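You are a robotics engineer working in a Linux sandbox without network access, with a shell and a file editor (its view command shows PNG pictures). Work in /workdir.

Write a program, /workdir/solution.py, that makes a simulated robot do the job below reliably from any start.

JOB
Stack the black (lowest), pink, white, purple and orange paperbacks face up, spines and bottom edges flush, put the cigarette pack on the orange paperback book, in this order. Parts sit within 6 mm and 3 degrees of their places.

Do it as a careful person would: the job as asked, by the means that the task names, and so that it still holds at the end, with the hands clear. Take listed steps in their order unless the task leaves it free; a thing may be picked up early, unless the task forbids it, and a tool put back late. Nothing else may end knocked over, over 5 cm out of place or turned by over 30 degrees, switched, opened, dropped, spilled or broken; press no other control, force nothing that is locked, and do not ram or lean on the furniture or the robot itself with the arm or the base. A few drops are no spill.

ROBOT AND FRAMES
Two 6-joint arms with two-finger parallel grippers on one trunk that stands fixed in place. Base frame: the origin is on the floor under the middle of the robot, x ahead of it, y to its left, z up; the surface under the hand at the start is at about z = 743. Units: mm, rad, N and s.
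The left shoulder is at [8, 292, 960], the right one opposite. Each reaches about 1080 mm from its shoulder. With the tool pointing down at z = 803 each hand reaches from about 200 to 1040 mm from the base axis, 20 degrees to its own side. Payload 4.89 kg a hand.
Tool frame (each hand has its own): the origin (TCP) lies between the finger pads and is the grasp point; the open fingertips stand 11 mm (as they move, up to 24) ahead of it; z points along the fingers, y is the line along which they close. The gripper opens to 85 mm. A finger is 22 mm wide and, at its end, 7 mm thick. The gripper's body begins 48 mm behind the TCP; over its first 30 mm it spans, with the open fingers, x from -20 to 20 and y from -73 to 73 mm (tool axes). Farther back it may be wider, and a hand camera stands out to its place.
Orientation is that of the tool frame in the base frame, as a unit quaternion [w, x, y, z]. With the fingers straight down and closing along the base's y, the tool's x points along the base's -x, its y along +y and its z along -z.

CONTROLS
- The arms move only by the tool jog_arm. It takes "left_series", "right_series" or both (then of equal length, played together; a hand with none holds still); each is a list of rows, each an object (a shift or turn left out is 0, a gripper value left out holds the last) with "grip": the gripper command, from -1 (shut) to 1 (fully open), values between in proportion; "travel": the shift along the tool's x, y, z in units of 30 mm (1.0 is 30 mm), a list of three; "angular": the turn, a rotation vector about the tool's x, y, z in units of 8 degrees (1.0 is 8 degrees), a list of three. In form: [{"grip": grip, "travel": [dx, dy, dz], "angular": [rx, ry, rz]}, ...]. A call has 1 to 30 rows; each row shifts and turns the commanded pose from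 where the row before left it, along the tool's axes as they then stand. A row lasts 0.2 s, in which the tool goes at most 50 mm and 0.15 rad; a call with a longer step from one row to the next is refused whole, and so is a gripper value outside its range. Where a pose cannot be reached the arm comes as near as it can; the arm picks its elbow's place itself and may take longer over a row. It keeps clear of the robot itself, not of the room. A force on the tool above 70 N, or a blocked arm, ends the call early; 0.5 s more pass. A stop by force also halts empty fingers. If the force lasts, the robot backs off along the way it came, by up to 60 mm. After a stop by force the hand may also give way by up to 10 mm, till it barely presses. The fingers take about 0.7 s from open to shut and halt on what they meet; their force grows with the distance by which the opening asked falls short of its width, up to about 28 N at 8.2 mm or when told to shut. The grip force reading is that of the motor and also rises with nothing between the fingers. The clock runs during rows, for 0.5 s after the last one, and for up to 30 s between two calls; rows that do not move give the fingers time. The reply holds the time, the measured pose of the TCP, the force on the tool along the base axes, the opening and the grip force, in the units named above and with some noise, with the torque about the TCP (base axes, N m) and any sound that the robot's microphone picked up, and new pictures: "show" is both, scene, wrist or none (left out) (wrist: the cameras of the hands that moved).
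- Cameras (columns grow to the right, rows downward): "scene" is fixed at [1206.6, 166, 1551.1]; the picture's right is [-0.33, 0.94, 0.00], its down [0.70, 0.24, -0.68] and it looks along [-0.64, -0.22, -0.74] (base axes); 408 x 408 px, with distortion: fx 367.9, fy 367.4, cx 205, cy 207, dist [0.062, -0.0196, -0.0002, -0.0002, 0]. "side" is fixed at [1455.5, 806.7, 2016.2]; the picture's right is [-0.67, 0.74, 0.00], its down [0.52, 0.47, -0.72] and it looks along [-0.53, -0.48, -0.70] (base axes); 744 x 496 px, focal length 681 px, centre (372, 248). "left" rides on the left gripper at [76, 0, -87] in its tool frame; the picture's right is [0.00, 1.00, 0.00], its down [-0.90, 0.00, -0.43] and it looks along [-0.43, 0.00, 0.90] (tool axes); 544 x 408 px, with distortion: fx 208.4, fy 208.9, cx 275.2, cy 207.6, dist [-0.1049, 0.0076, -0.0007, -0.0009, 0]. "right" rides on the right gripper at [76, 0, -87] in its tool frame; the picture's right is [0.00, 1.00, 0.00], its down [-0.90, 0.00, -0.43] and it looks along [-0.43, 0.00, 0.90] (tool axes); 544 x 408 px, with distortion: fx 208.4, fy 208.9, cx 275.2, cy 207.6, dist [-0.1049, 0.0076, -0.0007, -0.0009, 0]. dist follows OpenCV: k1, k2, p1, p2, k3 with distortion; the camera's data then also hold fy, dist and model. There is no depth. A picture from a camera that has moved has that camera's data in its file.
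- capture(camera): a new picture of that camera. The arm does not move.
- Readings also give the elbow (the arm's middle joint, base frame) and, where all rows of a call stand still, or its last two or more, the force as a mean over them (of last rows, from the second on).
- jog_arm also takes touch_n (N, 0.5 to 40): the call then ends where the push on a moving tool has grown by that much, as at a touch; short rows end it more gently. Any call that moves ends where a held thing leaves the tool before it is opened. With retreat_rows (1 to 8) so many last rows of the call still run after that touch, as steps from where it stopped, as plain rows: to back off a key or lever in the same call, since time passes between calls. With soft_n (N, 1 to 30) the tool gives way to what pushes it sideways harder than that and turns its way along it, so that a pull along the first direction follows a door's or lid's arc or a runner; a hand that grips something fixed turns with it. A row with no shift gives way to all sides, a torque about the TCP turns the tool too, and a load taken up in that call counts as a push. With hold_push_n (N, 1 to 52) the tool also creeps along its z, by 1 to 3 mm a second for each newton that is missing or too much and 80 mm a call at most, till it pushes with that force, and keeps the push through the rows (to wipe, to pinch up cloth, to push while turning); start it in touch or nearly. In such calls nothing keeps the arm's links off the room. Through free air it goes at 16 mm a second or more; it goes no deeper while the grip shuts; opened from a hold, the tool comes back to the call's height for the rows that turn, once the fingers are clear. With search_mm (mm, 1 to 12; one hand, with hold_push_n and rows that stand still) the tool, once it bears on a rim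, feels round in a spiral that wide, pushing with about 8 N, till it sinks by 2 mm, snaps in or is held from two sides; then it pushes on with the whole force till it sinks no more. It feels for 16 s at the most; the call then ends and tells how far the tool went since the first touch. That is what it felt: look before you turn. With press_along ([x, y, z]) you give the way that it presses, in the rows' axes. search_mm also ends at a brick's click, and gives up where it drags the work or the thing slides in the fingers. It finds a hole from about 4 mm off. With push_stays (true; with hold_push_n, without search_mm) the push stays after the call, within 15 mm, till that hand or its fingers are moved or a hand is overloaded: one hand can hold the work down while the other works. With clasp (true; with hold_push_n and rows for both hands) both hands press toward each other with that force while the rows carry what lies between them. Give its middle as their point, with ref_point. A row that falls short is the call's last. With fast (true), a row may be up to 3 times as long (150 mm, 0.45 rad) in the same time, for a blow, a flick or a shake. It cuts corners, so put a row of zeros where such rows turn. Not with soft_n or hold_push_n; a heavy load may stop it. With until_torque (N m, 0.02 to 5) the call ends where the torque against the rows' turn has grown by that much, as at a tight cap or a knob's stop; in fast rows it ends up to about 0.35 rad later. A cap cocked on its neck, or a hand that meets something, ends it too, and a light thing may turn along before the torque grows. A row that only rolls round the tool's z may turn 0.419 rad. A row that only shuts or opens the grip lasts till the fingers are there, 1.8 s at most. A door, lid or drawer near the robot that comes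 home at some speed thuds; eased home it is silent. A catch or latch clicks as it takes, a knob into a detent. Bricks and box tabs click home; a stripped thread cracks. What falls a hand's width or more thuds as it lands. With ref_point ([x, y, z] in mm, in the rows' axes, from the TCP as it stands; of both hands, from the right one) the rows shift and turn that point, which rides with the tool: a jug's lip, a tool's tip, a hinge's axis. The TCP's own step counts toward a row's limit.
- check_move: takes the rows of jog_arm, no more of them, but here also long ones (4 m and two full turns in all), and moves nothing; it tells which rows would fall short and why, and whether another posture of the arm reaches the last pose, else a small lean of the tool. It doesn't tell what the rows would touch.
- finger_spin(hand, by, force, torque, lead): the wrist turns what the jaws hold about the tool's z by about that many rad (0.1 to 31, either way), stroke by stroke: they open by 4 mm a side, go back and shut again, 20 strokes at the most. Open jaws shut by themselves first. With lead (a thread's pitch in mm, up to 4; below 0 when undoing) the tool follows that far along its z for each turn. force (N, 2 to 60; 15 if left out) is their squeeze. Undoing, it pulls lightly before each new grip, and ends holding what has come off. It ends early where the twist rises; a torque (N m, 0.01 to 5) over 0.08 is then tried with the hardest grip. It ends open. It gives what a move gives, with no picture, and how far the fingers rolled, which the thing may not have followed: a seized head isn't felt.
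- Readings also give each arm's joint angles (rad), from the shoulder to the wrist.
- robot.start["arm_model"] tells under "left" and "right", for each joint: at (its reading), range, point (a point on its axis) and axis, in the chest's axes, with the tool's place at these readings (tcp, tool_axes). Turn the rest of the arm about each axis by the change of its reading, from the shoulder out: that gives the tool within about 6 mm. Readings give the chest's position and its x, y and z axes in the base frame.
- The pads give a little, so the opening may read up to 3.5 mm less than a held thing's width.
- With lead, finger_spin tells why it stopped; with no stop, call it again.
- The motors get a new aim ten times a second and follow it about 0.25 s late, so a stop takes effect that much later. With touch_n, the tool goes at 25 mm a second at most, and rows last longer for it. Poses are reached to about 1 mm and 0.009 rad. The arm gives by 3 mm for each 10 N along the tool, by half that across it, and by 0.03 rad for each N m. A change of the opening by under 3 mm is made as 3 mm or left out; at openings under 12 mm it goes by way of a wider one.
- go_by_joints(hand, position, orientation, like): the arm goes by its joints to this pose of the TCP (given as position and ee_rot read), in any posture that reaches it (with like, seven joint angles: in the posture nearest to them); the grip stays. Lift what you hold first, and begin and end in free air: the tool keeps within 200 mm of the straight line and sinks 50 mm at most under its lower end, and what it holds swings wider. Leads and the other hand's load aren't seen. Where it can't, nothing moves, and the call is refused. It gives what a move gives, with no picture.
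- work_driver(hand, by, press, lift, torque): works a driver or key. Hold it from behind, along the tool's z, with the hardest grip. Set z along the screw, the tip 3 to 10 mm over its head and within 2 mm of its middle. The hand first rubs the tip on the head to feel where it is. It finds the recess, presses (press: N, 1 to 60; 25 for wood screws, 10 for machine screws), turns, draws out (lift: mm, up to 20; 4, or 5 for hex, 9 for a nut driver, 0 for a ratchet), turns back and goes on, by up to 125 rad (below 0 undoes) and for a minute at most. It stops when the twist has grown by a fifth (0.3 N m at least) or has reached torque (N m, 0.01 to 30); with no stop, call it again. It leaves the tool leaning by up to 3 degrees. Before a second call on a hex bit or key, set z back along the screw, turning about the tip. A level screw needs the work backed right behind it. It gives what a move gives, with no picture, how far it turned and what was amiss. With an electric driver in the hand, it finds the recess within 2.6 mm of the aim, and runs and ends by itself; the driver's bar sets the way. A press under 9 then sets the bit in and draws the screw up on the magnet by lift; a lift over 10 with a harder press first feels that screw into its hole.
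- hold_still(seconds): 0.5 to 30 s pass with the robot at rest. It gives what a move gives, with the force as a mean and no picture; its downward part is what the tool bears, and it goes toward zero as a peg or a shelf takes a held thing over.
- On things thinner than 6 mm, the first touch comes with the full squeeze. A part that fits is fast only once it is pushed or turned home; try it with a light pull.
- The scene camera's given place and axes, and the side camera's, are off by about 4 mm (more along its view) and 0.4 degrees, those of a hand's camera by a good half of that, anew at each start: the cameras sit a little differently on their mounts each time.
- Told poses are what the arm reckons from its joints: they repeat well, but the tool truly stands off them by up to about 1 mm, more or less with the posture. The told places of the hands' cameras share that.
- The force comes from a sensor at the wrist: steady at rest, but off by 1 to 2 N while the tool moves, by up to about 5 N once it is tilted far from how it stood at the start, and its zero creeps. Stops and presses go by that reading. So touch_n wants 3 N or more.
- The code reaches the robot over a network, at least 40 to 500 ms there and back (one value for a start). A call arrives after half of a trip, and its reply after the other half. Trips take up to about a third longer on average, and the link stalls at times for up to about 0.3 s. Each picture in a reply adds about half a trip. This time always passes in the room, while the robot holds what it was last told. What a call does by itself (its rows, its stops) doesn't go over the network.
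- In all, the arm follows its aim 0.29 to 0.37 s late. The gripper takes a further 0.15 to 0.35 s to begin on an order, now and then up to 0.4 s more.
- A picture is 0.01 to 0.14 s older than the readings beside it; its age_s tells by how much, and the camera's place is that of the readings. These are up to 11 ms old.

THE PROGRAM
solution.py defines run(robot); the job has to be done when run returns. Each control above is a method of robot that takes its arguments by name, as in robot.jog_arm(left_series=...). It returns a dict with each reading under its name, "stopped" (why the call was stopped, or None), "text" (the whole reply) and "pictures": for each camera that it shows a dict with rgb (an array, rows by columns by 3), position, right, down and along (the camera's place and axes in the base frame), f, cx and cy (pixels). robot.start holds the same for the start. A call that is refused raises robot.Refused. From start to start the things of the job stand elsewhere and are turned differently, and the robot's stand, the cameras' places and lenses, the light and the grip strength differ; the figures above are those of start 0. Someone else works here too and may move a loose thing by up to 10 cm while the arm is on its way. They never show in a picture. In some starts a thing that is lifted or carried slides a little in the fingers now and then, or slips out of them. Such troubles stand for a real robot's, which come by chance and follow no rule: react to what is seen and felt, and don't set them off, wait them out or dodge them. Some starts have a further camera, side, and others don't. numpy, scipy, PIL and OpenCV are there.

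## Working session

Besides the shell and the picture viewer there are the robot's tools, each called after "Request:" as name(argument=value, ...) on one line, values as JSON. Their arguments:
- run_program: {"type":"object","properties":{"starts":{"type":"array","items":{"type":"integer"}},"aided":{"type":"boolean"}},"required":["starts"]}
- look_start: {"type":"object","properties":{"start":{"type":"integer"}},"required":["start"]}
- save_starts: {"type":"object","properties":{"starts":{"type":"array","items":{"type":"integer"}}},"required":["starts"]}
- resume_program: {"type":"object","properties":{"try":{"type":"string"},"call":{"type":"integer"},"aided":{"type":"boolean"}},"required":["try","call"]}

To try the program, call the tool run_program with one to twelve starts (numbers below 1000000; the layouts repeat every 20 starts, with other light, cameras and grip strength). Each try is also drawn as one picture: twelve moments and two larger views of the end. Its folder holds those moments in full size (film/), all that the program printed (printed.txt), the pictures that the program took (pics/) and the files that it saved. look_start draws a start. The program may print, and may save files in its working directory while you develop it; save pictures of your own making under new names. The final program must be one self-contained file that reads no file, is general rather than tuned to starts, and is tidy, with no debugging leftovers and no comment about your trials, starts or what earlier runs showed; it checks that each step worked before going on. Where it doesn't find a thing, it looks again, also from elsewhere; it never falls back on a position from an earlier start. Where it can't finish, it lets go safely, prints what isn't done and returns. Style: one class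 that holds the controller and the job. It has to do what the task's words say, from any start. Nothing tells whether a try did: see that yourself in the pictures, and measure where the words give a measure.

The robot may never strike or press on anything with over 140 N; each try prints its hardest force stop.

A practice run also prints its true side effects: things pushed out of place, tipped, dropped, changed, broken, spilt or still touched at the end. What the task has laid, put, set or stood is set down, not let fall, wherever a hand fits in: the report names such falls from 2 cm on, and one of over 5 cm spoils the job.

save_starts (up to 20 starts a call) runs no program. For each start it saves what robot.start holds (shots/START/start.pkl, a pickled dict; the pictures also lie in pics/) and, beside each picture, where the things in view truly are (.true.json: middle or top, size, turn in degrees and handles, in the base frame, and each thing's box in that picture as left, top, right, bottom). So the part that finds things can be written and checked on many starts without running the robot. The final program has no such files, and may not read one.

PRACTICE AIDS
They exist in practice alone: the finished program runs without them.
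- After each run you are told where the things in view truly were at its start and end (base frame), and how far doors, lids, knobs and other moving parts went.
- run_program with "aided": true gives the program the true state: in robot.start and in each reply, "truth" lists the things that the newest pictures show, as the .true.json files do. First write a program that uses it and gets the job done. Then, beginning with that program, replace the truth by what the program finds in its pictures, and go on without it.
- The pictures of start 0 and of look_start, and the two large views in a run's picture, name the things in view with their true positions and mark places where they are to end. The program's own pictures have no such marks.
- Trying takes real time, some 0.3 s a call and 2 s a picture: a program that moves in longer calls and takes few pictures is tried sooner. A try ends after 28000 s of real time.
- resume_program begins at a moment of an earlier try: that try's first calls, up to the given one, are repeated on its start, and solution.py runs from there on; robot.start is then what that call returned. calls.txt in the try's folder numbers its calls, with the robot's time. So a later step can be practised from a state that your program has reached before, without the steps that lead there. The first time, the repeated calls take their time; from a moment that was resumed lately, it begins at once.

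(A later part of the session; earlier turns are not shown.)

Request:
run_program(starts=[453,446,449,455,451,442,458,444,447,454])

```text
start 453: the program ran to its end; ended at 664 s after 325 calls; force stops 0; side effects: none; picture: runs/028_start453/film.png
truly, at the start (base frame, mm): black paperback book middle [824.0, -322.0, 755.0], turned 102.0 degrees; pale pink paperback book middle [756.0, -234.0, 745.0], turned 152.0 degrees; white paperback book middle [563.0, -90.0, 746.0], turned 149.0 degrees; purple paperback book middle [774.0, 79.0, 748.0], turned 177.0 degrees; orange paperback book middle [754.0, 348.0, 747.0], turned -102.0 degrees; cigarette pack middle [956.0, 61.0, 753.0], turned 115.0 degrees; cover of the pale pink paperback book middle [756.0, -234.0, 751.0], turned to -0.0 degrees (shut 0.0, open 180.0); front half of the pale pink paperback book middle [756.0, -234.0, 749.0], turned to -0.0 degrees (shut 0.0, open 180.0); cover of the white paperback book middle [563.0, -90.0, 754.0], turned to -0.0 degrees (shut 0.0, open 180.0); front half of the white paperback book middle [563.0, -90.0, 751.0], turned to -0.0 degrees (shut 0.0, open 180.0); cover of the black paperback book middle [825.0, -322.0, 771.0], turned to -0.0 degrees (shut 0.0, open 180.0); front half of the black paperback book middle [825.0, -322.0, 765.0], turned to -0.0 degrees (shut 0.0, open 180.0); cover of the purple paperback book middle [774.0, 79.0, 762.0], turned to -0.0 degrees (shut 0.0, open 180.0); front half of the purple paperback book middle [774.0, 79.0, 757.0], turned to -0.0 degrees (shut 0.0, open 180.0)
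truly, at the end (base frame, mm): black paperback book middle [726.0, -167.0, 748.0], turned 161.0 degrees; pale pink paperback book middle [728.0, -162.0, 766.0], turned 161.0 degrees; white paperback book middle [727.0, -161.0, 776.0], turned 161.0 degrees; purple paperback book middle [743.0, -149.0, 790.0], turned 161.0 degrees; orange paperback book middle [750.0, -148.0, 809.0], turned 161.0 degrees; cigarette pack middle [750.0, -146.0, 831.0], turned 161.0 degrees; cigarette pack lid middle [737.0, -186.0, 834.0], turned to -0.0 degrees (shut 0.0, open 150.0); cover of the white paperback book middle [727.0, -161.0, 784.0], turned to -0.0 degrees (shut 0.0, open 180.0); front half of the white paperback book middle [727.0, -161.0, 781.0], turned to -0.0 degrees (shut 0.0, open 180.0); cover of the pale pink paperback book middle [728.0, -162.0, 772.0], turned to -0.0 degrees (shut 0.0, open 180.0); cover of the orange paperback book middle [750.0, -148.0, 820.0], turned to -0.0 degrees (shut 0.0, open 180.0); cover of the black paperback book middle [726.0, -167.0, 763.0], turned to -0.0 degrees (shut 0.0, open 180.0); front half of the pale pink paperback book middle [728.0, -162.0, 770.0], turned to -0.0 degrees (shut 0.0, open 180.0); cover of the purple paperback book middle [743.0, -149.0, 804.0], turned to -0.0 degrees (shut 0.0, open 180.0); front half of the orange paperback book middle [750.0, -148.0, 816.0], turned to -0.0 degrees (shut 0.0, open 180.0); front half of the black paperback book middle [726.0, -167.0, 758.0], turned to -0.0 degrees (shut 0.0, open 180.0)
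truly, parts that move: cover of the pale pink paperback book turns from 0 (shut) to 180 (open) degrees: -0 at the start, -0 to -0 on the way, -0 at the end; front half of the pale pink paperback book turns from 0 (shut) to 180 (open) degrees: -0 at the start, -0 to -0 on the way, -0 at the end; cover of the white paperback book turns from 0 (shut) to 180 (open) degrees: -0 at the start, -0 to -0 on the way, -0 at the end; front half of the white paperback book turns from 0 (shut) to 180 (open) degrees: -0 at the start, -0 to -0 on the way, -0 at the end; cover of the black paperback book turns from 0 (shut) to 180 (open) degrees: -0 at the start, -0 to -0 on the way, -0 at the end; front half of the black paperback book turns from 0 (shut) to 180 (open) degrees: -0 at the start, -0 to -0 on the way, -0 at the end; cover of the purple paperback book turns from 0 (shut) to 180 (open) degrees: -0 at the start, -0 to -0 on the way, -0 at the end; front half of the purple paperback book turns from 0 (shut) to 180 (open) degrees: -0 at the start, -0 to -0 on the way, -0 at the end
stack 6 plans 16 [] real 1019s

start 446: the program ran to its end; ended at 541 s after 312 calls; force stops 0; side effects: none; picture: runs/028_start446/film.png
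truly, at the start (base frame, mm): black paperback book middle [753.0, -227.0, 755.0], turned 92.0 degrees; pale pink paperback book middle [701.0, -129.0, 745.0], turned 142.0 degrees; white paperback book middle [604.0, 11.0, 746.0], turned 153.0 degrees; purple paperback book middle [702.0, 221.0, 748.0], turned 91.0 degrees; orange paperback book middle [810.0, 433.0, 747.0], turned -6.0 degrees; cigarette pack middle [971.0, 129.0, 753.0], turned 32.0 degrees; cover of the purple paperback book middle [702.0, 221.0, 762.0], turned to -0.0 degrees (shut 0.0, open 180.0); front half of the purple paperback book middle [702.0, 221.0, 757.0], turned to -0.0 degrees (shut 0.0, open 180.0); cover of the pale pink paperback book middle [701.0, -129.0, 751.0], turned to -0.0 degrees (shut 0.0, open 180.0); front half of the pale pink paperback book middle [701.0, -129.0, 749.0], turned to -0.0 degrees (shut 0.0, open 180.0); cover of the black paperback book middle [754.0, -227.0, 771.0], turned to -0.0 degrees (shut 0.0, open 180.0); front half of the black paperback book middle [754.0, -227.0, 765.0], turned to -0.0 degrees (shut 0.0, open 180.0); cover of the white paperback book middle [604.0, 11.0, 754.0], turned to -0.0 degrees (shut 0.0, open 180.0); front half of the white paperback book middle [604.0, 11.0, 751.0], turned to -0.0 degrees (shut 0.0, open 180.0); cover of the orange paperback book middle [810.0, 433.0, 758.0], turned to -0.0 degrees (shut 0.0, open 180.0); front half of the orange paperback book middle [810.0, 433.0, 754.0], turned to -0.0 degrees (shut 0.0, open 180.0)
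truly, at the end (base frame, mm): black paperback book middle [774.0, -87.0, 748.0], turned 150.0 degrees; pale pink paperback book middle [777.0, -82.0, 766.0], turned 150.0 degrees; white paperback book middle [777.0, -81.0, 776.0], turned 149.0 degrees; purple paperback book middle [794.0, -71.0, 790.0], turned 149.0 degrees; orange paperback book middle [801.0, -71.0, 809.0], turned 149.0 degrees; cigarette pack middle [801.0, -70.0, 831.0], turned 149.0 degrees; cigarette pack lid middle [780.0, -106.0, 834.0], turned to -0.0 degrees (shut 0.0, open 150.0); cover of the white paperback book middle [777.0, -81.0, 784.0], turned to -0.0 degrees (shut 0.0, open 180.0)
truly, parts that move: cover of the purple paperback book turns from 0 (shut) to 180 (open) degrees: -0 at the start, -0 to -0 on the way, -0 at the end; front half of the purple paperback book turns from 0 (shut) to 180 (open) degrees: -0 at the start, -0 to -0 on the way, -0 at the end; cover of the pale pink paperback book turns from 0 (shut) to 180 (open) degrees: -0 at the start, -0 to -0 on the way, -0 at the end; front half of the pale pink paperback book turns from 0 (shut) to 180 (open) degrees: -0 at the start, -0 to -0 on the way, -0 at the end; cover of the black paperback book turns from 0 (shut) to 180 (open) degrees: -0 at the start, -0 to -0 on the way, -0 at the end; front half of the black paperback book turns from 0 (shut) to 180 (open) degrees: -0 at the start, -0 to -0 on the way, -0 at the end; cover of the white paperback book turns from 0 (shut) to 180 (open) degrees: -0 at the start, -0 to -0 on the way, -0 at the end; front half of the white paperback book turns from 0 (shut) to 180 (open) degrees: -0 at the start, -0 to -0 on the way, -0 at the end
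stack 6 plans 14 ['in_place pack False off 3.7 [-2.8 -0.9 -0.9]'] real 899s

start 449: the program ran to its end; ended at 539 s after 260 calls; force stops 0; side effects: none; picture: runs/028_start449/film.png
truly, at the start (base frame, mm): black paperback book middle [783.0, -365.0, 755.0], turned 105.0 degrees; pale pink paperback book middle [709.0, -282.0, 745.0], turned 155.0 degrees; white paperback book middle [512.0, -149.0, 746.0], turned 149.0 degrees; purple paperback book middle [643.0, 76.0, 748.0], turned 102.0 degrees; orange paperback book middle [655.0, 319.0, 747.0], turned 168.0 degrees; cigarette pack middle [873.0, 54.0, 753.0], turned 169.0 degrees; cover of the white paperback book middle [512.0, -149.0, 754.0], turned to -0.0 degrees (shut 0.0, open 180.0); front half of the white paperback book middle [512.0, -149.0, 751.0], turned to -0.0 degrees (shut 0.0, open 180.0); cover of the pale pink paperback book middle [709.0, -282.0, 751.0], turned to -0.0 degrees (shut 0.0, open 180.0); front half of the pale pink paperback book middle [709.0, -282.0, 749.0], turned to -0.0 degrees (shut 0.0, open 180.0); cover of the purple paperback book middle [643.0, 76.0, 762.0], turned to -0.0 degrees (shut 0.0, open 180.0); front half of the purple paperback book middle [643.0, 76.0, 757.0], turned to -0.0 degrees (shut 0.0, open 180.0); cover of the orange paperback book middle [655.0, 319.0, 758.0], turned to -0.0 degrees (shut 0.0, open 180.0); front half of the orange paperback book middle [655.0, 319.0, 754.0], turned to -0.0 degrees (shut 0.0, open 180.0); cover of the black paperback book middle [784.0, -365.0, 771.0], turned to -0.0 degrees (shut 0.0, open 180.0); front half of the black paperback book middle [783.0, -365.0, 765.0], turned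 to -0.0 degrees (shut 0.0, open 180.0)
truly, at the end (base frame, mm): black paperback book middle [867.0, -159.0, 748.0], turned -149.0 degrees; pale pink paperback book middle [863.0, -152.0, 766.0], turned -149.0 degrees; white paperback book middle [863.0, -153.0, 776.0], turned -149.0 degrees; purple paperback book middle [864.0, -134.0, 790.0], turned -149.0 degrees; orange paperback book middle [866.0, -129.0, 809.0], turned -149.0 degrees; cigarette pack middle [865.0, -128.0, 831.0], turned -149.0 degrees; wooden book rack middle [605.0, 610.0, 808.0], turned -180.0 degrees; book middle [615.0, 685.0, 857.0], turned 90.0 degrees; cover of the yellow paperback book middle [852.0, 462.0, 775.0], turned to -0.0 degrees (shut 0.0, open 180.0); front half of the yellow paperback book middle [852.0, 462.0, 772.0], turned to -0.0 degrees (shut 0.0, open 180.0); yellow paperback book middle [852.0, 462.0, 765.0], turned 86.0 degrees
truly, parts that move: cover of the white paperback book turns from 0 (shut) to 180 (open) degrees: -0 at the start, -0 to -0 on the way, -0 at the end; front half of the white paperback book turns from 0 (shut) to 180 (open) degrees: -0 at the start, -0 to -0 on the way, -0 at the end; cover of the pale pink paperback book turns from 0 (shut) to 180 (open) degrees: -0 at the start, -0 to -0 on the way, -0 at the end; front half of the pale pink paperback book turns from 0 (shut) to 180 (open) degrees: -0 at the start, -0 to -0 on the way, -0 at the end; cover of the purple paperback book turns from 0 (shut) to 180 (open) degrees: -0 at the start, -0 to -0 on the way, -0 at the end; front half of the purple paperback book turns from 0 (shut) to 180 (open) degrees: -0 at the start, -0 to -0 on the way, -0 at the end; cover of the orange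 paperback book turns from 0 (shut) to 180 (open) degrees: -0 at the start, -0 to -0 on the way, -0 at the end; front half of the orange paperback book turns from 0 (shut) to 180 (open) degrees: -0 at the start, -0 to -0 on the way, -0 at the end
stack 6 plans 12 [] real 896s

start 455: the program ran to its end; ended at 693 s after 351 calls; force stops 0; side effects: none; picture: runs/028_start455/film.png
truly, at the start (base frame, mm): black paperback book middle [776.0, -267.0, 755.0], turned 102.0 degrees; pale pink paperback book middle [707.0, -180.0, 745.0], turned 152.0 degrees; white paperback book middle [521.0, -47.0, 746.0], turned 155.0 degrees; purple paperback book middle [749.0, 175.0, 748.0], turned -88.0 degrees; orange paperback book middle [675.0, 365.0, 747.0], turned 172.0 degrees; cigarette pack middle [917.0, 32.0, 753.0], turned 40.0 degrees; cover of the white paperback book middle [521.0, -47.0, 754.0], turned to -0.0 degrees (shut 0.0, open 180.0); front half of the white paperback book middle [521.0, -47.0, 751.0], turned to -0.0 degrees (shut 0.0, open 180.0); cover of the purple paperback book middle [749.0, 175.0, 762.0], turned to -0.0 degrees (shut 0.0, open 180.0); front half of the purple paperback book middle [749.0, 175.0, 757.0], turned to -0.0 degrees (shut 0.0, open 180.0); cover of the pale pink paperback book middle [707.0, -180.0, 751.0], turned to -0.0 degrees (shut 0.0, open 180.0); front half of the pale pink paperback book middle [707.0, -180.0, 749.0], turned to -0.0 degrees (shut 0.0, open 180.0); cover of the orange paperback book middle [675.0, 365.0, 758.0], turned to -0.0 degrees (shut 0.0, open 180.0); front half of the orange paperback book middle [675.0, 365.0, 754.0], turned to -0.0 degrees (shut 0.0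, open 180.0); cover of the black paperback book middle [777.0, -267.0, 771.0], turned to -0.0 degrees (shut 0.0, open 180.0); front half of the black paperback book middle [776.0, -267.0, 765.0], turned to -0.0 degrees (shut 0.0, open 180.0)
truly, at the end (base frame, mm): black paperback book middle [631.0, -218.0, 748.0], turned 133.0 degrees; pale pink paperback book middle [635.0, -214.0, 766.0], turned 133.0 degrees; white paperback book middle [635.0, -215.0, 776.0], turned 134.0 degrees; purple paperback book middle [655.0, -211.0, 790.0], turned 133.0 degrees; orange paperback book middle [661.0, -212.0, 809.0], turned 133.0 degrees; cigarette pack middle [661.0, -211.0, 831.0], turned 133.0 degrees; cigarette pack lid middle [630.0, -240.0, 834.0], turned to -0.0 degrees (shut 0.0, open 150.0); cover of the orange paperback book middle [661.0, -212.0, 820.0], turned to -0.0 degrees (shut 0.0, open 180.0); front half of the orange paperback book middle [661.0, -212.0, 816.0], turned to -0.0 degrees (shut 0.0, open 180.0); cover of the white paperback book middle [635.0, -215.0, 784.0], turned to -0.0 degrees (shut 0.0, open 180.0); cover of the purple paperback book middle [655.0, -211.0, 804.0], turned to -0.0 degrees (shut 0.0, open 180.0); front half of the white paperback book middle [635.0, -215.0, 781.0], turned to -0.0 degrees (shut 0.0, open 180.0); front half of the purple paperback book middle [655.0, -211.0, 799.0], turned to -0.0 degrees (shut 0.0, open 180.0); cover of the pale pink paperback book middle [635.0, -214.0, 772.0], turned to -0.0 degrees (shut 0.0, open 180.0); front half of the pale pink paperback book middle [635.0, -214.0, 770.0], turned to -0.0 degrees (shut 0.0, open 180.0); cover of the black paperback book middle [631.0, -218.0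, 763.0], turned to -0.0 degrees (shut 0.0, open 180.0)
truly, parts that move: cover of the white paperback book turns from 0 (shut) to 180 (open) degrees: -0 at the start, -0 to -0 on the way, -0 at the end; front half of the white paperback book turns from 0 (shut) to 180 (open) degrees: -0 at the start, -0 to -0 on the way, -0 at the end; cover of the purple paperback book turns from 0 (shut) to 180 (open) degrees: -0 at the start, -0 to -0 on the way, -0 at the end; front half of the purple paperback book turns from 0 (shut) to 180 (open) degrees: -0 at the start, -0 to -0 on the way, -0 at the end; cover of the pale pink paperback book turns from 0 (shut) to 180 (open) degrees: -0 at the start, -0 to -0 on the way, -0 at the end; front half of the pale pink paperback book turns from 0 (shut) to 180 (open) degrees: -0 at the start, -0 to -0 on the way, -0 at the end; cover of the orange paperback book turns from 0 (shut) to 180 (open) degrees: -0 at the start, -0 to -0 on the way, -0 at the end; front half of the orange paperback book turns from 0 (shut) to 180 (open) degrees: -0 at the start, -0 to -0 on the way, -0 at the end
stack 6 plans 17 [] real 1061s

start 451: the program ran to its end; ended at 508 s after 276 calls; force stops 0; side effects: none; picture: runs/028_start451/film.png
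truly, at the start (base frame, mm): black paperback book middle [664.0, -367.0, 755.0], turned 100.0 degrees; pale pink paperback book middle [598.0, -278.0, 745.0], turned 150.0 degrees; white paperback book middle [410.0, -158.0, 746.0], turned 157.0 degrees; purple paperback book middle [637.0, 31.0, 748.0], turned -143.0 degrees; orange paperback book middle [521.0, 313.0, 747.0], turned 29.0 degrees; cigarette pack middle [871.0, -84.0, 753.0], turned -38.0 degrees; cover of the black paperback book middle [664.0, -367.0, 771.0], turned to -0.0 degrees (shut 0.0, open 180.0); front half of the black paperback book middle [664.0, -367.0, 765.0], turned to -0.0 degrees (shut 0.0, open 180.0); cover of the purple paperback book middle [637.0, 31.0, 762.0], turned to -0.0 degrees (shut 0.0, open 180.0); cover of the pale pink paperback book middle [598.0, -278.0, 751.0], turned to -0.0 degrees (shut 0.0, open 180.0); front half of the pale pink paperback book middle [598.0, -278.0, 749.0], turned to -0.0 degrees (shut 0.0, open 180.0); front half of the purple paperback book middle [637.0, 31.0, 757.0], turned to -0.0 degrees (shut 0.0, open 180.0); cover of the white paperback book middle [410.0, -158.0, 754.0], turned to -0.0 degrees (shut 0.0, open 180.0); front half of the white paperback book middle [410.0, -158.0, 751.0], turned to -0.0 degrees (shut 0.0, open 180.0); cover of the orange paperback book middle [521.0, 313.0, 758.0], turned to -0.0 degrees (shut 0.0, open 180.0); front half of the orange paperback book middle [521.0, 313.0, 754.0], turned to -0.0 degrees (shut 0.0, open 180.0)
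truly, at the end (base frame, mm): black paperback book middle [731.0, -68.0, 748.0], turned 55.0 degrees; pale pink paperback book middle [735.0, -72.0, 766.0], turned 55.0 degrees; white paperback book middle [736.0, -70.0, 776.0], turned 55.0 degrees; purple paperback book middle [744.0, -89.0, 790.0], turned 55.0 degrees; orange paperback book middle [745.0, -94.0, 809.0], turned 55.0 degrees; cigarette pack middle [746.0, -93.0, 831.0], turned -125.0 degrees; wooden book rack middle [505.0, 610.0, 808.0], turned -180.0 degrees; book middle [515.0, 685.0, 857.0], turned 90.0 degrees; cover of the yellow paperback book middle [752.0, 462.0, 775.0], turned to -0.0 degrees (shut 0.0, open 180.0); front half of the yellow paperback book middle [752.0, 462.0, 772.0], turned to -0.0 degrees (shut 0.0, open 180.0); yellow paperback book middle [752.0, 462.0, 765.0], turned 86.0 degrees; cover of the blue paperback book middle [750.0, 465.0, 760.0], turned to -0.0 degrees (shut 0.0, open 180.0); front half of the blue paperback book middle [750.0, 465.0, 756.0], turned to -0.0 degrees (shut 0.0, open 180.0); blue paperback book middle [750.0, 465.0, 747.0], turned 94.0 degrees; cover of the orange paperback book middle [745.0, -94.0, 820.0], turned to -0.0 degrees (shut 0.0, open 180.0); front half of the orange paperback book middle [745.0, -94.0, 816.0], turned to -0.0 degrees (shut 0.0, open 180.0)
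truly, parts that move: cover of the black paperback book turns from 0 (shut) to 180 (open) degrees: -0 at the start, -0 to -0 on the way, -0 at the end; front half of the black paperback book turns from 0 (shut) to 180 (open) degrees: -0 at the start, -0 to -0 on the way, -0 at the end; cover of the purple paperback book turns from 0 (shut) to 180 (open) degrees: -0 at the start, -0 to -0 on the way, -0 at the end; cover of the pale pink paperback book turns from 0 (shut) to 180 (open) degrees: -0 at the start, -0 to -0 on the way, -0 at the end; front half of the pale pink paperback book turns from 0 (shut) to 180 (open) degrees: -0 at the start, -0 to -0 on the way, -0 at the end; front half of the purple paperback book turns from 0 (shut) to 180 (open) degrees: -0 at the start, -0 to -0 on the way, -0 at the end; cover of the white paperback book turns from 0 (shut) to 180 (open) degrees: -0 at the start, -0 to -0 on the way, -0 at the end; front half of the white paperback book turns from 0 (shut) to 180 (open) degrees: -0 at the start, -0 to -0 on the way, -0 at the end
stack 6 plans 12 [] real 877s

start 442: the program ran to its end; ended at 418 s after 243 calls; force stops 0; side effects: none; picture: runs/028_start442/film.png
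truly, at the start (base frame, mm): black paperback book middle [729.0, -242.0, 755.0], turned 108.0 degrees; pale pink paperback book middle [652.0, -163.0, 745.0], turned 158.0 degrees; white paperback book middle [463.0, -63.0, 746.0], turned 165.0 degrees; purple paperback book middle [651.0, 176.0, 748.0], turned 78.0 degrees; orange paperback book middle [580.0, 413.0, 747.0], turned -144.0 degrees; cigarette pack middle [870.0, 63.0, 753.0], turned 149.0 degrees; cover of the purple paperback book middle [651.0, 176.0, 762.0], turned to -0.0 degrees (shut 0.0, open 180.0); front half of the purple paperback book middle [651.0, 176.0, 757.0], turned to -0.0 degrees (shut 0.0, open 180.0); cover of the orange paperback book middle [580.0, 413.0, 758.0], turned to -0.0 degrees (shut 0.0, open 180.0); cover of the pale pink paperback book middle [652.0, -163.0, 751.0], turned to -0.0 degrees (shut 0.0, open 180.0); front half of the orange paperback book middle [580.0, 413.0, 754.0], turned to -0.0 degrees (shut 0.0, open 180.0); front half of the pale pink paperback book middle [652.0, -163.0, 749.0], turned to -0.0 degrees (shut 0.0, open 180.0); cover of the white paperback book middle [463.0, -63.0, 754.0], turned to -0.0 degrees (shut 0.0, open 180.0); front half of the white paperback book middle [463.0, -63.0, 751.0], turned to -0.0 degrees (shut 0.0, open 180.0); cover of the black paperback book middle [730.0, -242.0, 771.0], turned to -0.0 degrees (shut 0.0, open 180.0); front half of the black paperback book middle [730.0, -242.0, 765.0], turned to -0.0 degrees (shut 0.0, open 180.0)
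truly, at the end (base frame, mm): black paperback book middle [724.0, -72.0, 748.0], turned 138.0 degrees; pale pink paperback book middle [728.0, -68.0, 766.0], turned 137.0 degrees; white paperback book middle [728.0, -67.0, 776.0], turned 137.0 degrees; purple paperback book middle [747.0, -61.0, 790.0], turned 138.0 degrees; orange paperback book middle [753.0, -63.0, 809.0], turned 137.0 degrees; cigarette pack middle [752.0, -63.0, 831.0], turned 136.0 degrees; cigarette pack lid middle [724.0, -93.0, 834.0], turned to -0.0 degrees (shut 0.0, open 150.0); wooden book rack middle [555.0, 710.0, 808.0], turned 180.0 degrees; cover of the white paperback book middle [728.0, -67.0, 784.0], turned to -0.0 degrees (shut 0.0, open 180.0); front half of the white paperback book middle [728.0, -67.0, 781.0], turned to -0.0 degrees (shut 0.0, open 180.0); cover of the black paperback book middle [724.0, -72.0, 763.0], turned to -0.0 degrees (shut 0.0, open 180.0); cover of the orange paperback book middle [753.0, -63.0, 820.0], turned to -0.0 degrees (shut 0.0, open 180.0); cover of the pale pink paperback book middle [728.0, -68.0, 772.0], turned to -0.0 degrees (shut 0.0, open 180.0); front half of the orange paperback book middle [753.0, -63.0, 816.0], turned to -0.0 degrees (shut 0.0, open 180.0); front half of the pale pink paperback book middle [728.0, -68.0, 770.0], turned to -0.0 degrees (shut 0.0, open 180.0); front half of the black paperback book middle [724.0, -72.0, 758.0], turned to -0.0 degrees (shut 0.0, open 180.0)
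truly, parts that move: cover of the purple paperback book turns from 0 (shut) to 180 (open) degrees: -0 at the start, -0 to -0 on the way, -0 at the end; front half of the purple paperback book turns from 0 (shut) to 180 (open) degrees: -0 at the start, -0 to -0 on the way, -0 at the end; cover of the orange paperback book turns from 0 (shut) to 180 (open) degrees: -0 at the start, -0 to -0 on the way, -0 at the end; cover of the pale pink paperback book turns from 0 (shut) to 180 (open) degrees: -0 at the start, -0 to -0 on the way, -0 at the end; front half of the orange paperback book turns from 0 (shut) to 180 (open) degrees: -0 at the start, -0 to -0 on the way, -0 at the end; front half of the pale pink paperback book turns from 0 (shut) to 180 (open) degrees: -0 at the start, -0 to -0 on the way, -0 at the end; cover of the white paperback book turns from 0 (shut) to 180 (open) degrees: -0 at the start, -0 to -0 on the way, -0 at the end; front half of the white paperback book turns from 0 (shut) to 180 (open) degrees: -0 at the start, -0 to -0 on the way, -0 at the end
stack 6 plans 10 [] real 784s

start 458: the program ran to its end; ended at 431 s after 255 calls; force stops 0; side effects: none; picture: runs/028_start458/film.png
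truly, at the start (base frame, mm): black paperback book middle [668.0, -282.0, 755.0], turned 103.0 degrees; pale pink paperback book middle [598.0, -195.0, 745.0], turned 153.0 degrees; white paperback book middle [410.0, -59.0, 746.0], turned 157.0 degrees; purple paperback book middle [588.0, 160.0, 748.0], turned 81.0 degrees; orange paperback book middle [644.0, 394.0, 747.0], turned -67.0 degrees; cigarette pack middle [766.0, 188.0, 753.0], turned -91.0 degrees; cover of the purple paperback book middle [588.0, 160.0, 762.0], turned to -0.0 degrees (shut 0.0, open 180.0); front half of the purple paperback book middle [588.0, 160.0, 757.0], turned to -0.0 degrees (shut 0.0, open 180.0); cover of the pale pink paperback book middle [598.0, -195.0, 751.0], turned to -0.0 degrees (shut 0.0, open 180.0); front half of the pale pink paperback book middle [598.0, -195.0, 749.0], turned to -0.0 degrees (shut 0.0, open 180.0); cover of the black paperback book middle [668.0, -282.0, 771.0], turned to -0.0 degrees (shut 0.0, open 180.0); front half of the black paperback book middle [668.0, -282.0, 765.0], turned to -0.0 degrees (shut 0.0, open 180.0); cover of the white paperback book middle [410.0, -59.0, 754.0], turned to -0.0 degrees (shut 0.0, open 180.0); front half of the white paperback book middle [410.0, -59.0, 751.0], turned to -0.0 degrees (shut 0.0, open 180.0); cover of the orange paperback book middle [644.0, 394.0, 758.0], turned to -0.0 degrees (shut 0.0, open 180.0); front half of the orange paperback book middle [644.0, 394.0, 754.0], turned to -0.0 degrees (shut 0.0, open 180.0)
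truly, at the end (base frame, mm): black paperback book middle [779.0, -20.0, 748.0], turned 60.0 degrees; pale pink paperback book middle [784.0, -24.0, 766.0], turned 60.0 degrees; white paperback book middle [785.0, -23.0, 776.0], turned 59.0 degrees; purple paperback book middle [793.0, -41.0, 790.0], turned 59.0 degrees; orange paperback book middle [795.0, -47.0, 809.0], turned 59.0 degrees; cigarette pack middle [795.0, -46.0, 831.0], turned -121.0 degrees; wooden book rack middle [505.0, 710.0, 808.0], turned 180.0 degrees; cover of the yellow paperback book middle [752.0, 562.0, 775.0], turned to -0.0 degrees (shut 0.0, open 180.0); front half of the yellow paperback book middle [752.0, 562.0, 772.0], turned to -0.0 degrees (shut 0.0, open 180.0); yellow paperback book middle [752.0, 562.0, 765.0], turned 86.0 degrees; cover of the blue paperback book middle [750.0, 565.0, 760.0], turned to -0.0 degrees (shut 0.0, open 180.0); front half of the blue paperback book middle [750.0, 565.0, 756.0], turned to -0.0 degrees (shut 0.0, open 180.0); blue paperback book middle [750.0, 565.0, 747.0], turned 94.0 degrees
truly, parts that move: cover of the purple paperback book turns from 0 (shut) to 180 (open) degrees: -0 at the start, -0 to -0 on the way, -0 at the end; front half of the purple paperback book turns from 0 (shut) to 180 (open) degrees: -0 at the start, -0 to -0 on the way, -0 at the end; cover of the pale pink paperback book turns from 0 (shut) to 180 (open) degrees: -0 at the start, -0 to -0 on the way, -0 at the end; front half of the pale pink paperback book turns from 0 (shut) to 180 (open) degrees: -0 at the start, -0 to -0 on the way, -0 at the end; cover of the black paperback book turns from 0 (shut) to 180 (open) degrees: -0 at the start, -0 to -0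 on the way, -0 at the end; front half of the black paperback book turns from 0 (shut) to 180 (open) degrees: -0 at the start, -0 to -0 on the way, -0 at the end; cover of the white paperback book turns from 0 (shut) to 180 (open) degrees: -0 at the start, -0 to -0 on the way, -0 at the end; front half of the white paperback book turns from 0 (shut) to 180 (open) degrees: -0 at the start, -0 to -0 on the way, -0 at the end
stack 6 plans 9 [] real 806s

start 444: the program ran to its end; ended at 551 s after 321 calls; force stops 0; side effects: none; picture: runs/028_start444/film.png
truly, at the start (base frame, mm): black paperback book middle [595.0, -384.0, 755.0], turned 88.0 degrees; pale pink paperback book middle [550.0, -283.0, 745.0], turned 138.0 degrees; white paperback book middle [410.0, -159.0, 746.0], turned 157.0 degrees; purple paperback book middle [618.0, 16.0, 748.0], turned -5.0 degrees; orange paperback book middle [603.0, 295.0, 747.0], turned 72.0 degrees; cigarette pack middle [851.0, 2.0, 753.0], turned -158.0 degrees; cover of the black paperback book middle [595.0, -385.0, 771.0], turned to -0.0 degrees (shut 0.0, open 180.0); front half of the black paperback book middle [595.0, -385.0, 765.0], turned to -0.0 degrees (shut 0.0, open 180.0); cover of the purple paperback book middle [618.0, 16.0, 762.0], turned to -0.0 degrees (shut 0.0, open 180.0); front half of the purple paperback book middle [618.0, 16.0, 757.0], turned to -0.0 degrees (shut 0.0, open 180.0); cover of the pale pink paperback book middle [550.0, -283.0, 751.0], turned to -0.0 degrees (shut 0.0, open 180.0); front half of the pale pink paperback book middle [550.0, -283.0, 749.0], turned to -0.0 degrees (shut 0.0, open 180.0); cover of the orange paperback book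 middle [603.0, 295.0, 758.0], turned to -0.0 degrees (shut 0.0, open 180.0); front half of the orange paperback book middle [603.0, 295.0, 754.0], turned to -0.0 degrees (shut 0.0, open 180.0); cover of the white paperback book middle [410.0, -159.0, 754.0], turned to -0.0 degrees (shut 0.0, open 180.0); front half of the white paperback book middle [410.0, -159.0, 751.0], turned to -0.0 degrees (shut 0.0, open 180.0)
truly, at the end (base frame, mm): black paperback book middle [773.0, -213.0, 748.0], turned -172.0 degrees; pale pink paperback book middle [771.0, -208.0, 766.0], turned -172.0 degrees; white paperback book middle [771.0, -207.0, 776.0], turned -172.0 degrees; purple paperback book middle [782.0, -188.0, 790.0], turned -172.0 degrees; orange paperback book middle [785.0, -184.0, 809.0], turned -172.0 degrees; cigarette pack middle [785.0, -183.0, 831.0], turned -172.0 degrees; wooden book rack middle [505.0, 610.0, 808.0], turned 180.0 degrees; book middle [515.0, 685.0, 857.0], turned 90.0 degrees; cover of the yellow paperback book middle [752.0, 462.0, 775.0], turned to -0.0 degrees (shut 0.0, open 180.0); front half of the yellow paperback book middle [752.0, 462.0, 772.0], turned to -0.0 degrees (shut 0.0, open 180.0); yellow paperback book middle [752.0, 462.0, 765.0], turned 86.0 degrees; cover of the blue paperback book middle [750.0, 465.0, 760.0], turned to -0.0 degrees (shut 0.0, open 180.0); front half of the blue paperback book middle [750.0, 465.0, 756.0], turned to -0.0 degrees (shut 0.0, open 180.0); cigarette pack lid middle [791.0, -224.0, 834.0], turned to -0.0 degrees (shut 0.0, open 150.0); blue paperback book middle [750.0, 465.0, 747.0], turned 94.0 degrees; cover of the white paperback book middle [771.0, -207.0, 784.0], turned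 to -0.0 degrees (shut 0.0, open 180.0)
truly, parts that move: cover of the black paperback book turns from 0 (shut) to 180 (open) degrees: -0 at the start, -0 to -0 on the way, -0 at the end; front half of the black paperback book turns from 0 (shut) to 180 (open) degrees: -0 at the start, -0 to -0 on the way, -0 at the end; cover of the purple paperback book turns from 0 (shut) to 180 (open) degrees: -0 at the start, -0 to -0 on the way, -0 at the end; front half of the purple paperback book turns from 0 (shut) to 180 (open) degrees: -0 at the start, -0 to -0 on the way, -0 at the end; cover of the pale pink paperback book turns from 0 (shut) to 180 (open) degrees: -0 at the start, -0 to -0 on the way, -0 at the end; front half of the pale pink paperback book turns from 0 (shut) to 180 (open) degrees: -0 at the start, -0 to -0 on the way, -0 at the end; cover of the orange paperback book turns from 0 (shut) to 180 (open) degrees: -0 at the start, -0 to -0 on the way, -0 at the end; front half of the orange paperback book turns from 0 (shut) to 180 (open) degrees: -0 at the start, -0 to -0 on the way, -0 at the end
stack 6 plans 14 ['in_place pack False off 3.7 [-2.7 -1.1 -0.9]'] real 897s

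start 447: the program ran to its end; ended at 447 s after 235 calls; force stops 0; side effects: none; picture: runs/028_start447/film.png
truly, at the start (base frame, mm): black paperback book middle [657.0, -237.0, 755.0], turned 82.0 degrees; pale pink paperback book middle [621.0, -132.0, 745.0], turned 132.0 degrees; white paperback book middle [460.0, -9.0, 746.0], turned 157.0 degrees; purple paperback book middle [622.0, 204.0, 748.0], turned 95.0 degrees; orange paperback book middle [673.0, 416.0, 747.0], turned -145.0 degrees; cigarette pack middle [837.0, 38.0, 753.0], turned -36.0 degrees; cover of the purple paperback book middle [622.0, 204.0, 762.0], turned to -0.0 degrees (shut 0.0, open 180.0); front half of the purple paperback book middle [622.0, 204.0, 757.0], turned to -0.0 degrees (shut 0.0, open 180.0); cover of the black paperback book middle [657.0, -238.0, 771.0], turned to -0.0 degrees (shut 0.0, open 180.0); front half of the black paperback book middle [657.0, -237.0, 765.0], turned to -0.0 degrees (shut 0.0, open 180.0); cover of the pale pink paperback book middle [621.0, -132.0, 751.0], turned to -0.0 degrees (shut 0.0, open 180.0); front half of the pale pink paperback book middle [621.0, -132.0, 749.0], turned to -0.0 degrees (shut 0.0, open 180.0); cover of the white paperback book middle [460.0, -9.0, 754.0], turned to -0.0 degrees (shut 0.0, open 180.0); front half of the white paperback book middle [460.0, -9.0, 751.0], turned to -0.0 degrees (shut 0.0, open 180.0); cover of the orange paperback book middle [673.0, 416.0, 758.0], turned to -0.0 degrees (shut 0.0, open 180.0); front half of the orange paperback book middle [673.0, 416.0, 754.0], turned to -0.0 degrees (shut 0.0, open 180.0)
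truly, at the end (base frame, mm): black paperback book middle [776.0, 0.0, 748.0], turned 44.0 degrees; pale pink paperback book middle [780.0, -6.0, 766.0], turned 44.0 degrees; white paperback book middle [782.0, -5.0, 776.0], turned 43.0 degrees; purple paperback book middle [784.0, -23.0, 790.0], turned 43.0 degrees; orange paperback book middle [783.0, -29.0, 809.0], turned 43.0 degrees; cigarette pack middle [785.0, -29.0, 831.0], turned 43.0 degrees
truly, parts that move: cover of the purple paperback book turns from 0 (shut) to 180 (open) degrees: -0 at the start, -0 to -0 on the way, -0 at the end; front half of the purple paperback book turns from 0 (shut) to 180 (open) degrees: -0 at the start, -0 to -0 on the way, -0 at the end; cover of the black paperback book turns from 0 (shut) to 180 (open) degrees: -0 at the start, -0 to -0 on the way, -0 at the end; front half of the black paperback book turns from 0 (shut) to 180 (open) degrees: -0 at the start, -0 to -0 on the way, -0 at the end; cover of the pale pink paperback book turns from 0 (shut) to 180 (open) degrees: -0 at the start, -0 to -0 on the way, -0 at the end; front half of the pale pink paperback book turns from 0 (shut) to 180 (open) degrees: -0 at the start, -0 to -0 on the way, -0 at the end; cover of the white paperback book turns from 0 (shut) to 180 (open) degrees: -0 at the start, -0 to -0 on the way, -0 at the end; front half of the white paperback book turns from 0 (shut) to 180 (open) degrees: -0 at the start, -0 to -0 on the way, -0 at the end
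stack 6 plans 9 [] real 773s

start 454: the program ran to its end; ended at 457 s after 263 calls; force stops 0; side effects: none; picture: runs/028_start454/film.png
truly, at the start (base frame, mm): black paperback book middle [680.0, -389.0, 755.0], turned 101.0 degrees; pale pink paperback book middle [613.0, -301.0, 745.0], turned 151.0 degrees; white paperback book middle [488.0, -159.0, 746.0], turned 161.0 degrees; purple paperback book middle [712.0, 52.0, 748.0], turned 5.0 degrees; orange paperback book middle [648.0, 293.0, 747.0], turned 88.0 degrees; cigarette pack middle [878.0, 6.0, 753.0], turned 82.0 degrees; cover of the black paperback book middle [680.0, -389.0, 771.0], turned to -0.0 degrees (shut 0.0, open 180.0); front half of the black paperback book middle [680.0, -389.0, 765.0], turned to -0.0 degrees (shut 0.0, open 180.0); cover of the pale pink paperback book middle [613.0, -301.0, 751.0], turned to -0.0 degrees (shut 0.0, open 180.0); front half of the pale pink paperback book middle [613.0, -301.0, 749.0], turned to -0.0 degrees (shut 0.0, open 180.0); cover of the orange paperback book middle [648.0, 293.0, 758.0], turned to -0.0 degrees (shut 0.0, open 180.0); front half of the orange paperback book middle [648.0, 293.0, 754.0], turned to -0.0 degrees (shut 0.0, open 180.0); cover of the purple paperback book middle [712.0, 52.0, 762.0], turned to -0.0 degrees (shut 0.0, open 180.0); front half of the purple paperback book middle [712.0, 52.0, 757.0], turned to -0.0 degrees (shut 0.0, open 180.0); cover of the white paperback book middle [488.0, -159.0, 754.0], turned to -0.0 degrees (shut 0.0, open 180.0); front half of the white paperback book middle [488.0, -159.0, 751.0], turned to -0.0 degrees (shut 0.0, open 180.0)
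truly, at the end (base frame, mm): black paperback book middle [512.0, -133.0, 748.0], turned 146.0 degrees; pale pink paperback book middle [515.0, -128.0, 766.0], turned 146.0 degrees; white paperback book middle [514.0, -127.0, 776.0], turned 145.0 degrees; purple paperback book middle [534.0, -120.0, 790.0], turned 146.0 degrees; orange paperback book middle [539.0, -119.0, 809.0], turned 146.0 degrees; cigarette pack middle [540.0, -117.0, 831.0], turned 145.0 degrees; cigarette pack lid middle [516.0, -152.0, 834.0], turned to -0.0 degrees (shut 0.0, open 150.0); cover of the orange paperback book middle [539.0, -119.0, 820.0], turned to -0.0 degrees (shut 0.0, open 180.0); front half of the orange paperback book middle [539.0, -119.0, 816.0], turned to -0.0 degrees (shut 0.0, open 180.0); cover of the purple paperback book middle [534.0, -120.0, 804.0], turned to -0.0 degrees (shut 0.0, open 180.0); front half of the purple paperback book middle [534.0, -120.0, 799.0], turned to -0.0 degrees (shut 0.0, open 180.0); cover of the white paperback book middle [514.0, -127.0, 784.0], turned to -0.0 degrees (shut 0.0, open 180.0); front half of the white paperback book middle [514.0, -127.0, 781.0], turned to -0.0 degrees (shut 0.0, open 180.0); cover of the pale pink paperback book middle [515.0, -128.0, 772.0], turned to -0.0 degrees (shut 0.0, open 180.0); front half of the pale pink paperback book middle [515.0, -128.0, 770.0], turned to -0.0 degrees (shut 0.0, open 180.0); cover of the black paperback book middle [512.0, -133.0, 763.0], turned to -0.0 degrees (shut 0.0, open 180.0)
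truly, parts that move: cover of the black paperback book turns from 0 (shut) to 180 (open) degrees: -0 at the start, -0 to -0 on the way, -0 at the end; front half of the black paperback book turns from 0 (shut) to 180 (open) degrees: -0 at the start, -0 to -0 on the way, -0 at the end; cover of the pale pink paperback book turns from 0 (shut) to 180 (open) degrees: -0 at the start, -0 to -0 on the way, -0 at the end; front half of the pale pink paperback book turns from 0 (shut) to 180 (open) degrees: -0 at the start, -0 to -0 on the way, -0 at the end; cover of the orange paperback book turns from 0 (shut) to 180 (open) degrees: -0 at the start, -0 to -0 on the way, -0 at the end; front half of the orange paperback book turns from 0 (shut) to 180 (open) degrees: -0 at the start, -0 to -0 on the way, -0 at the end; cover of the purple paperback book turns from 0 (shut) to 180 (open) degrees: -0 at the start, -0 to -0 on the way, -0 at the end; front half of the purple paperback book turns from 0 (shut) to 180 (open) degrees: -0 at the start, -0 to -0 on the way, -0 at the end
stack 6 plans 10 [] real 812s
```

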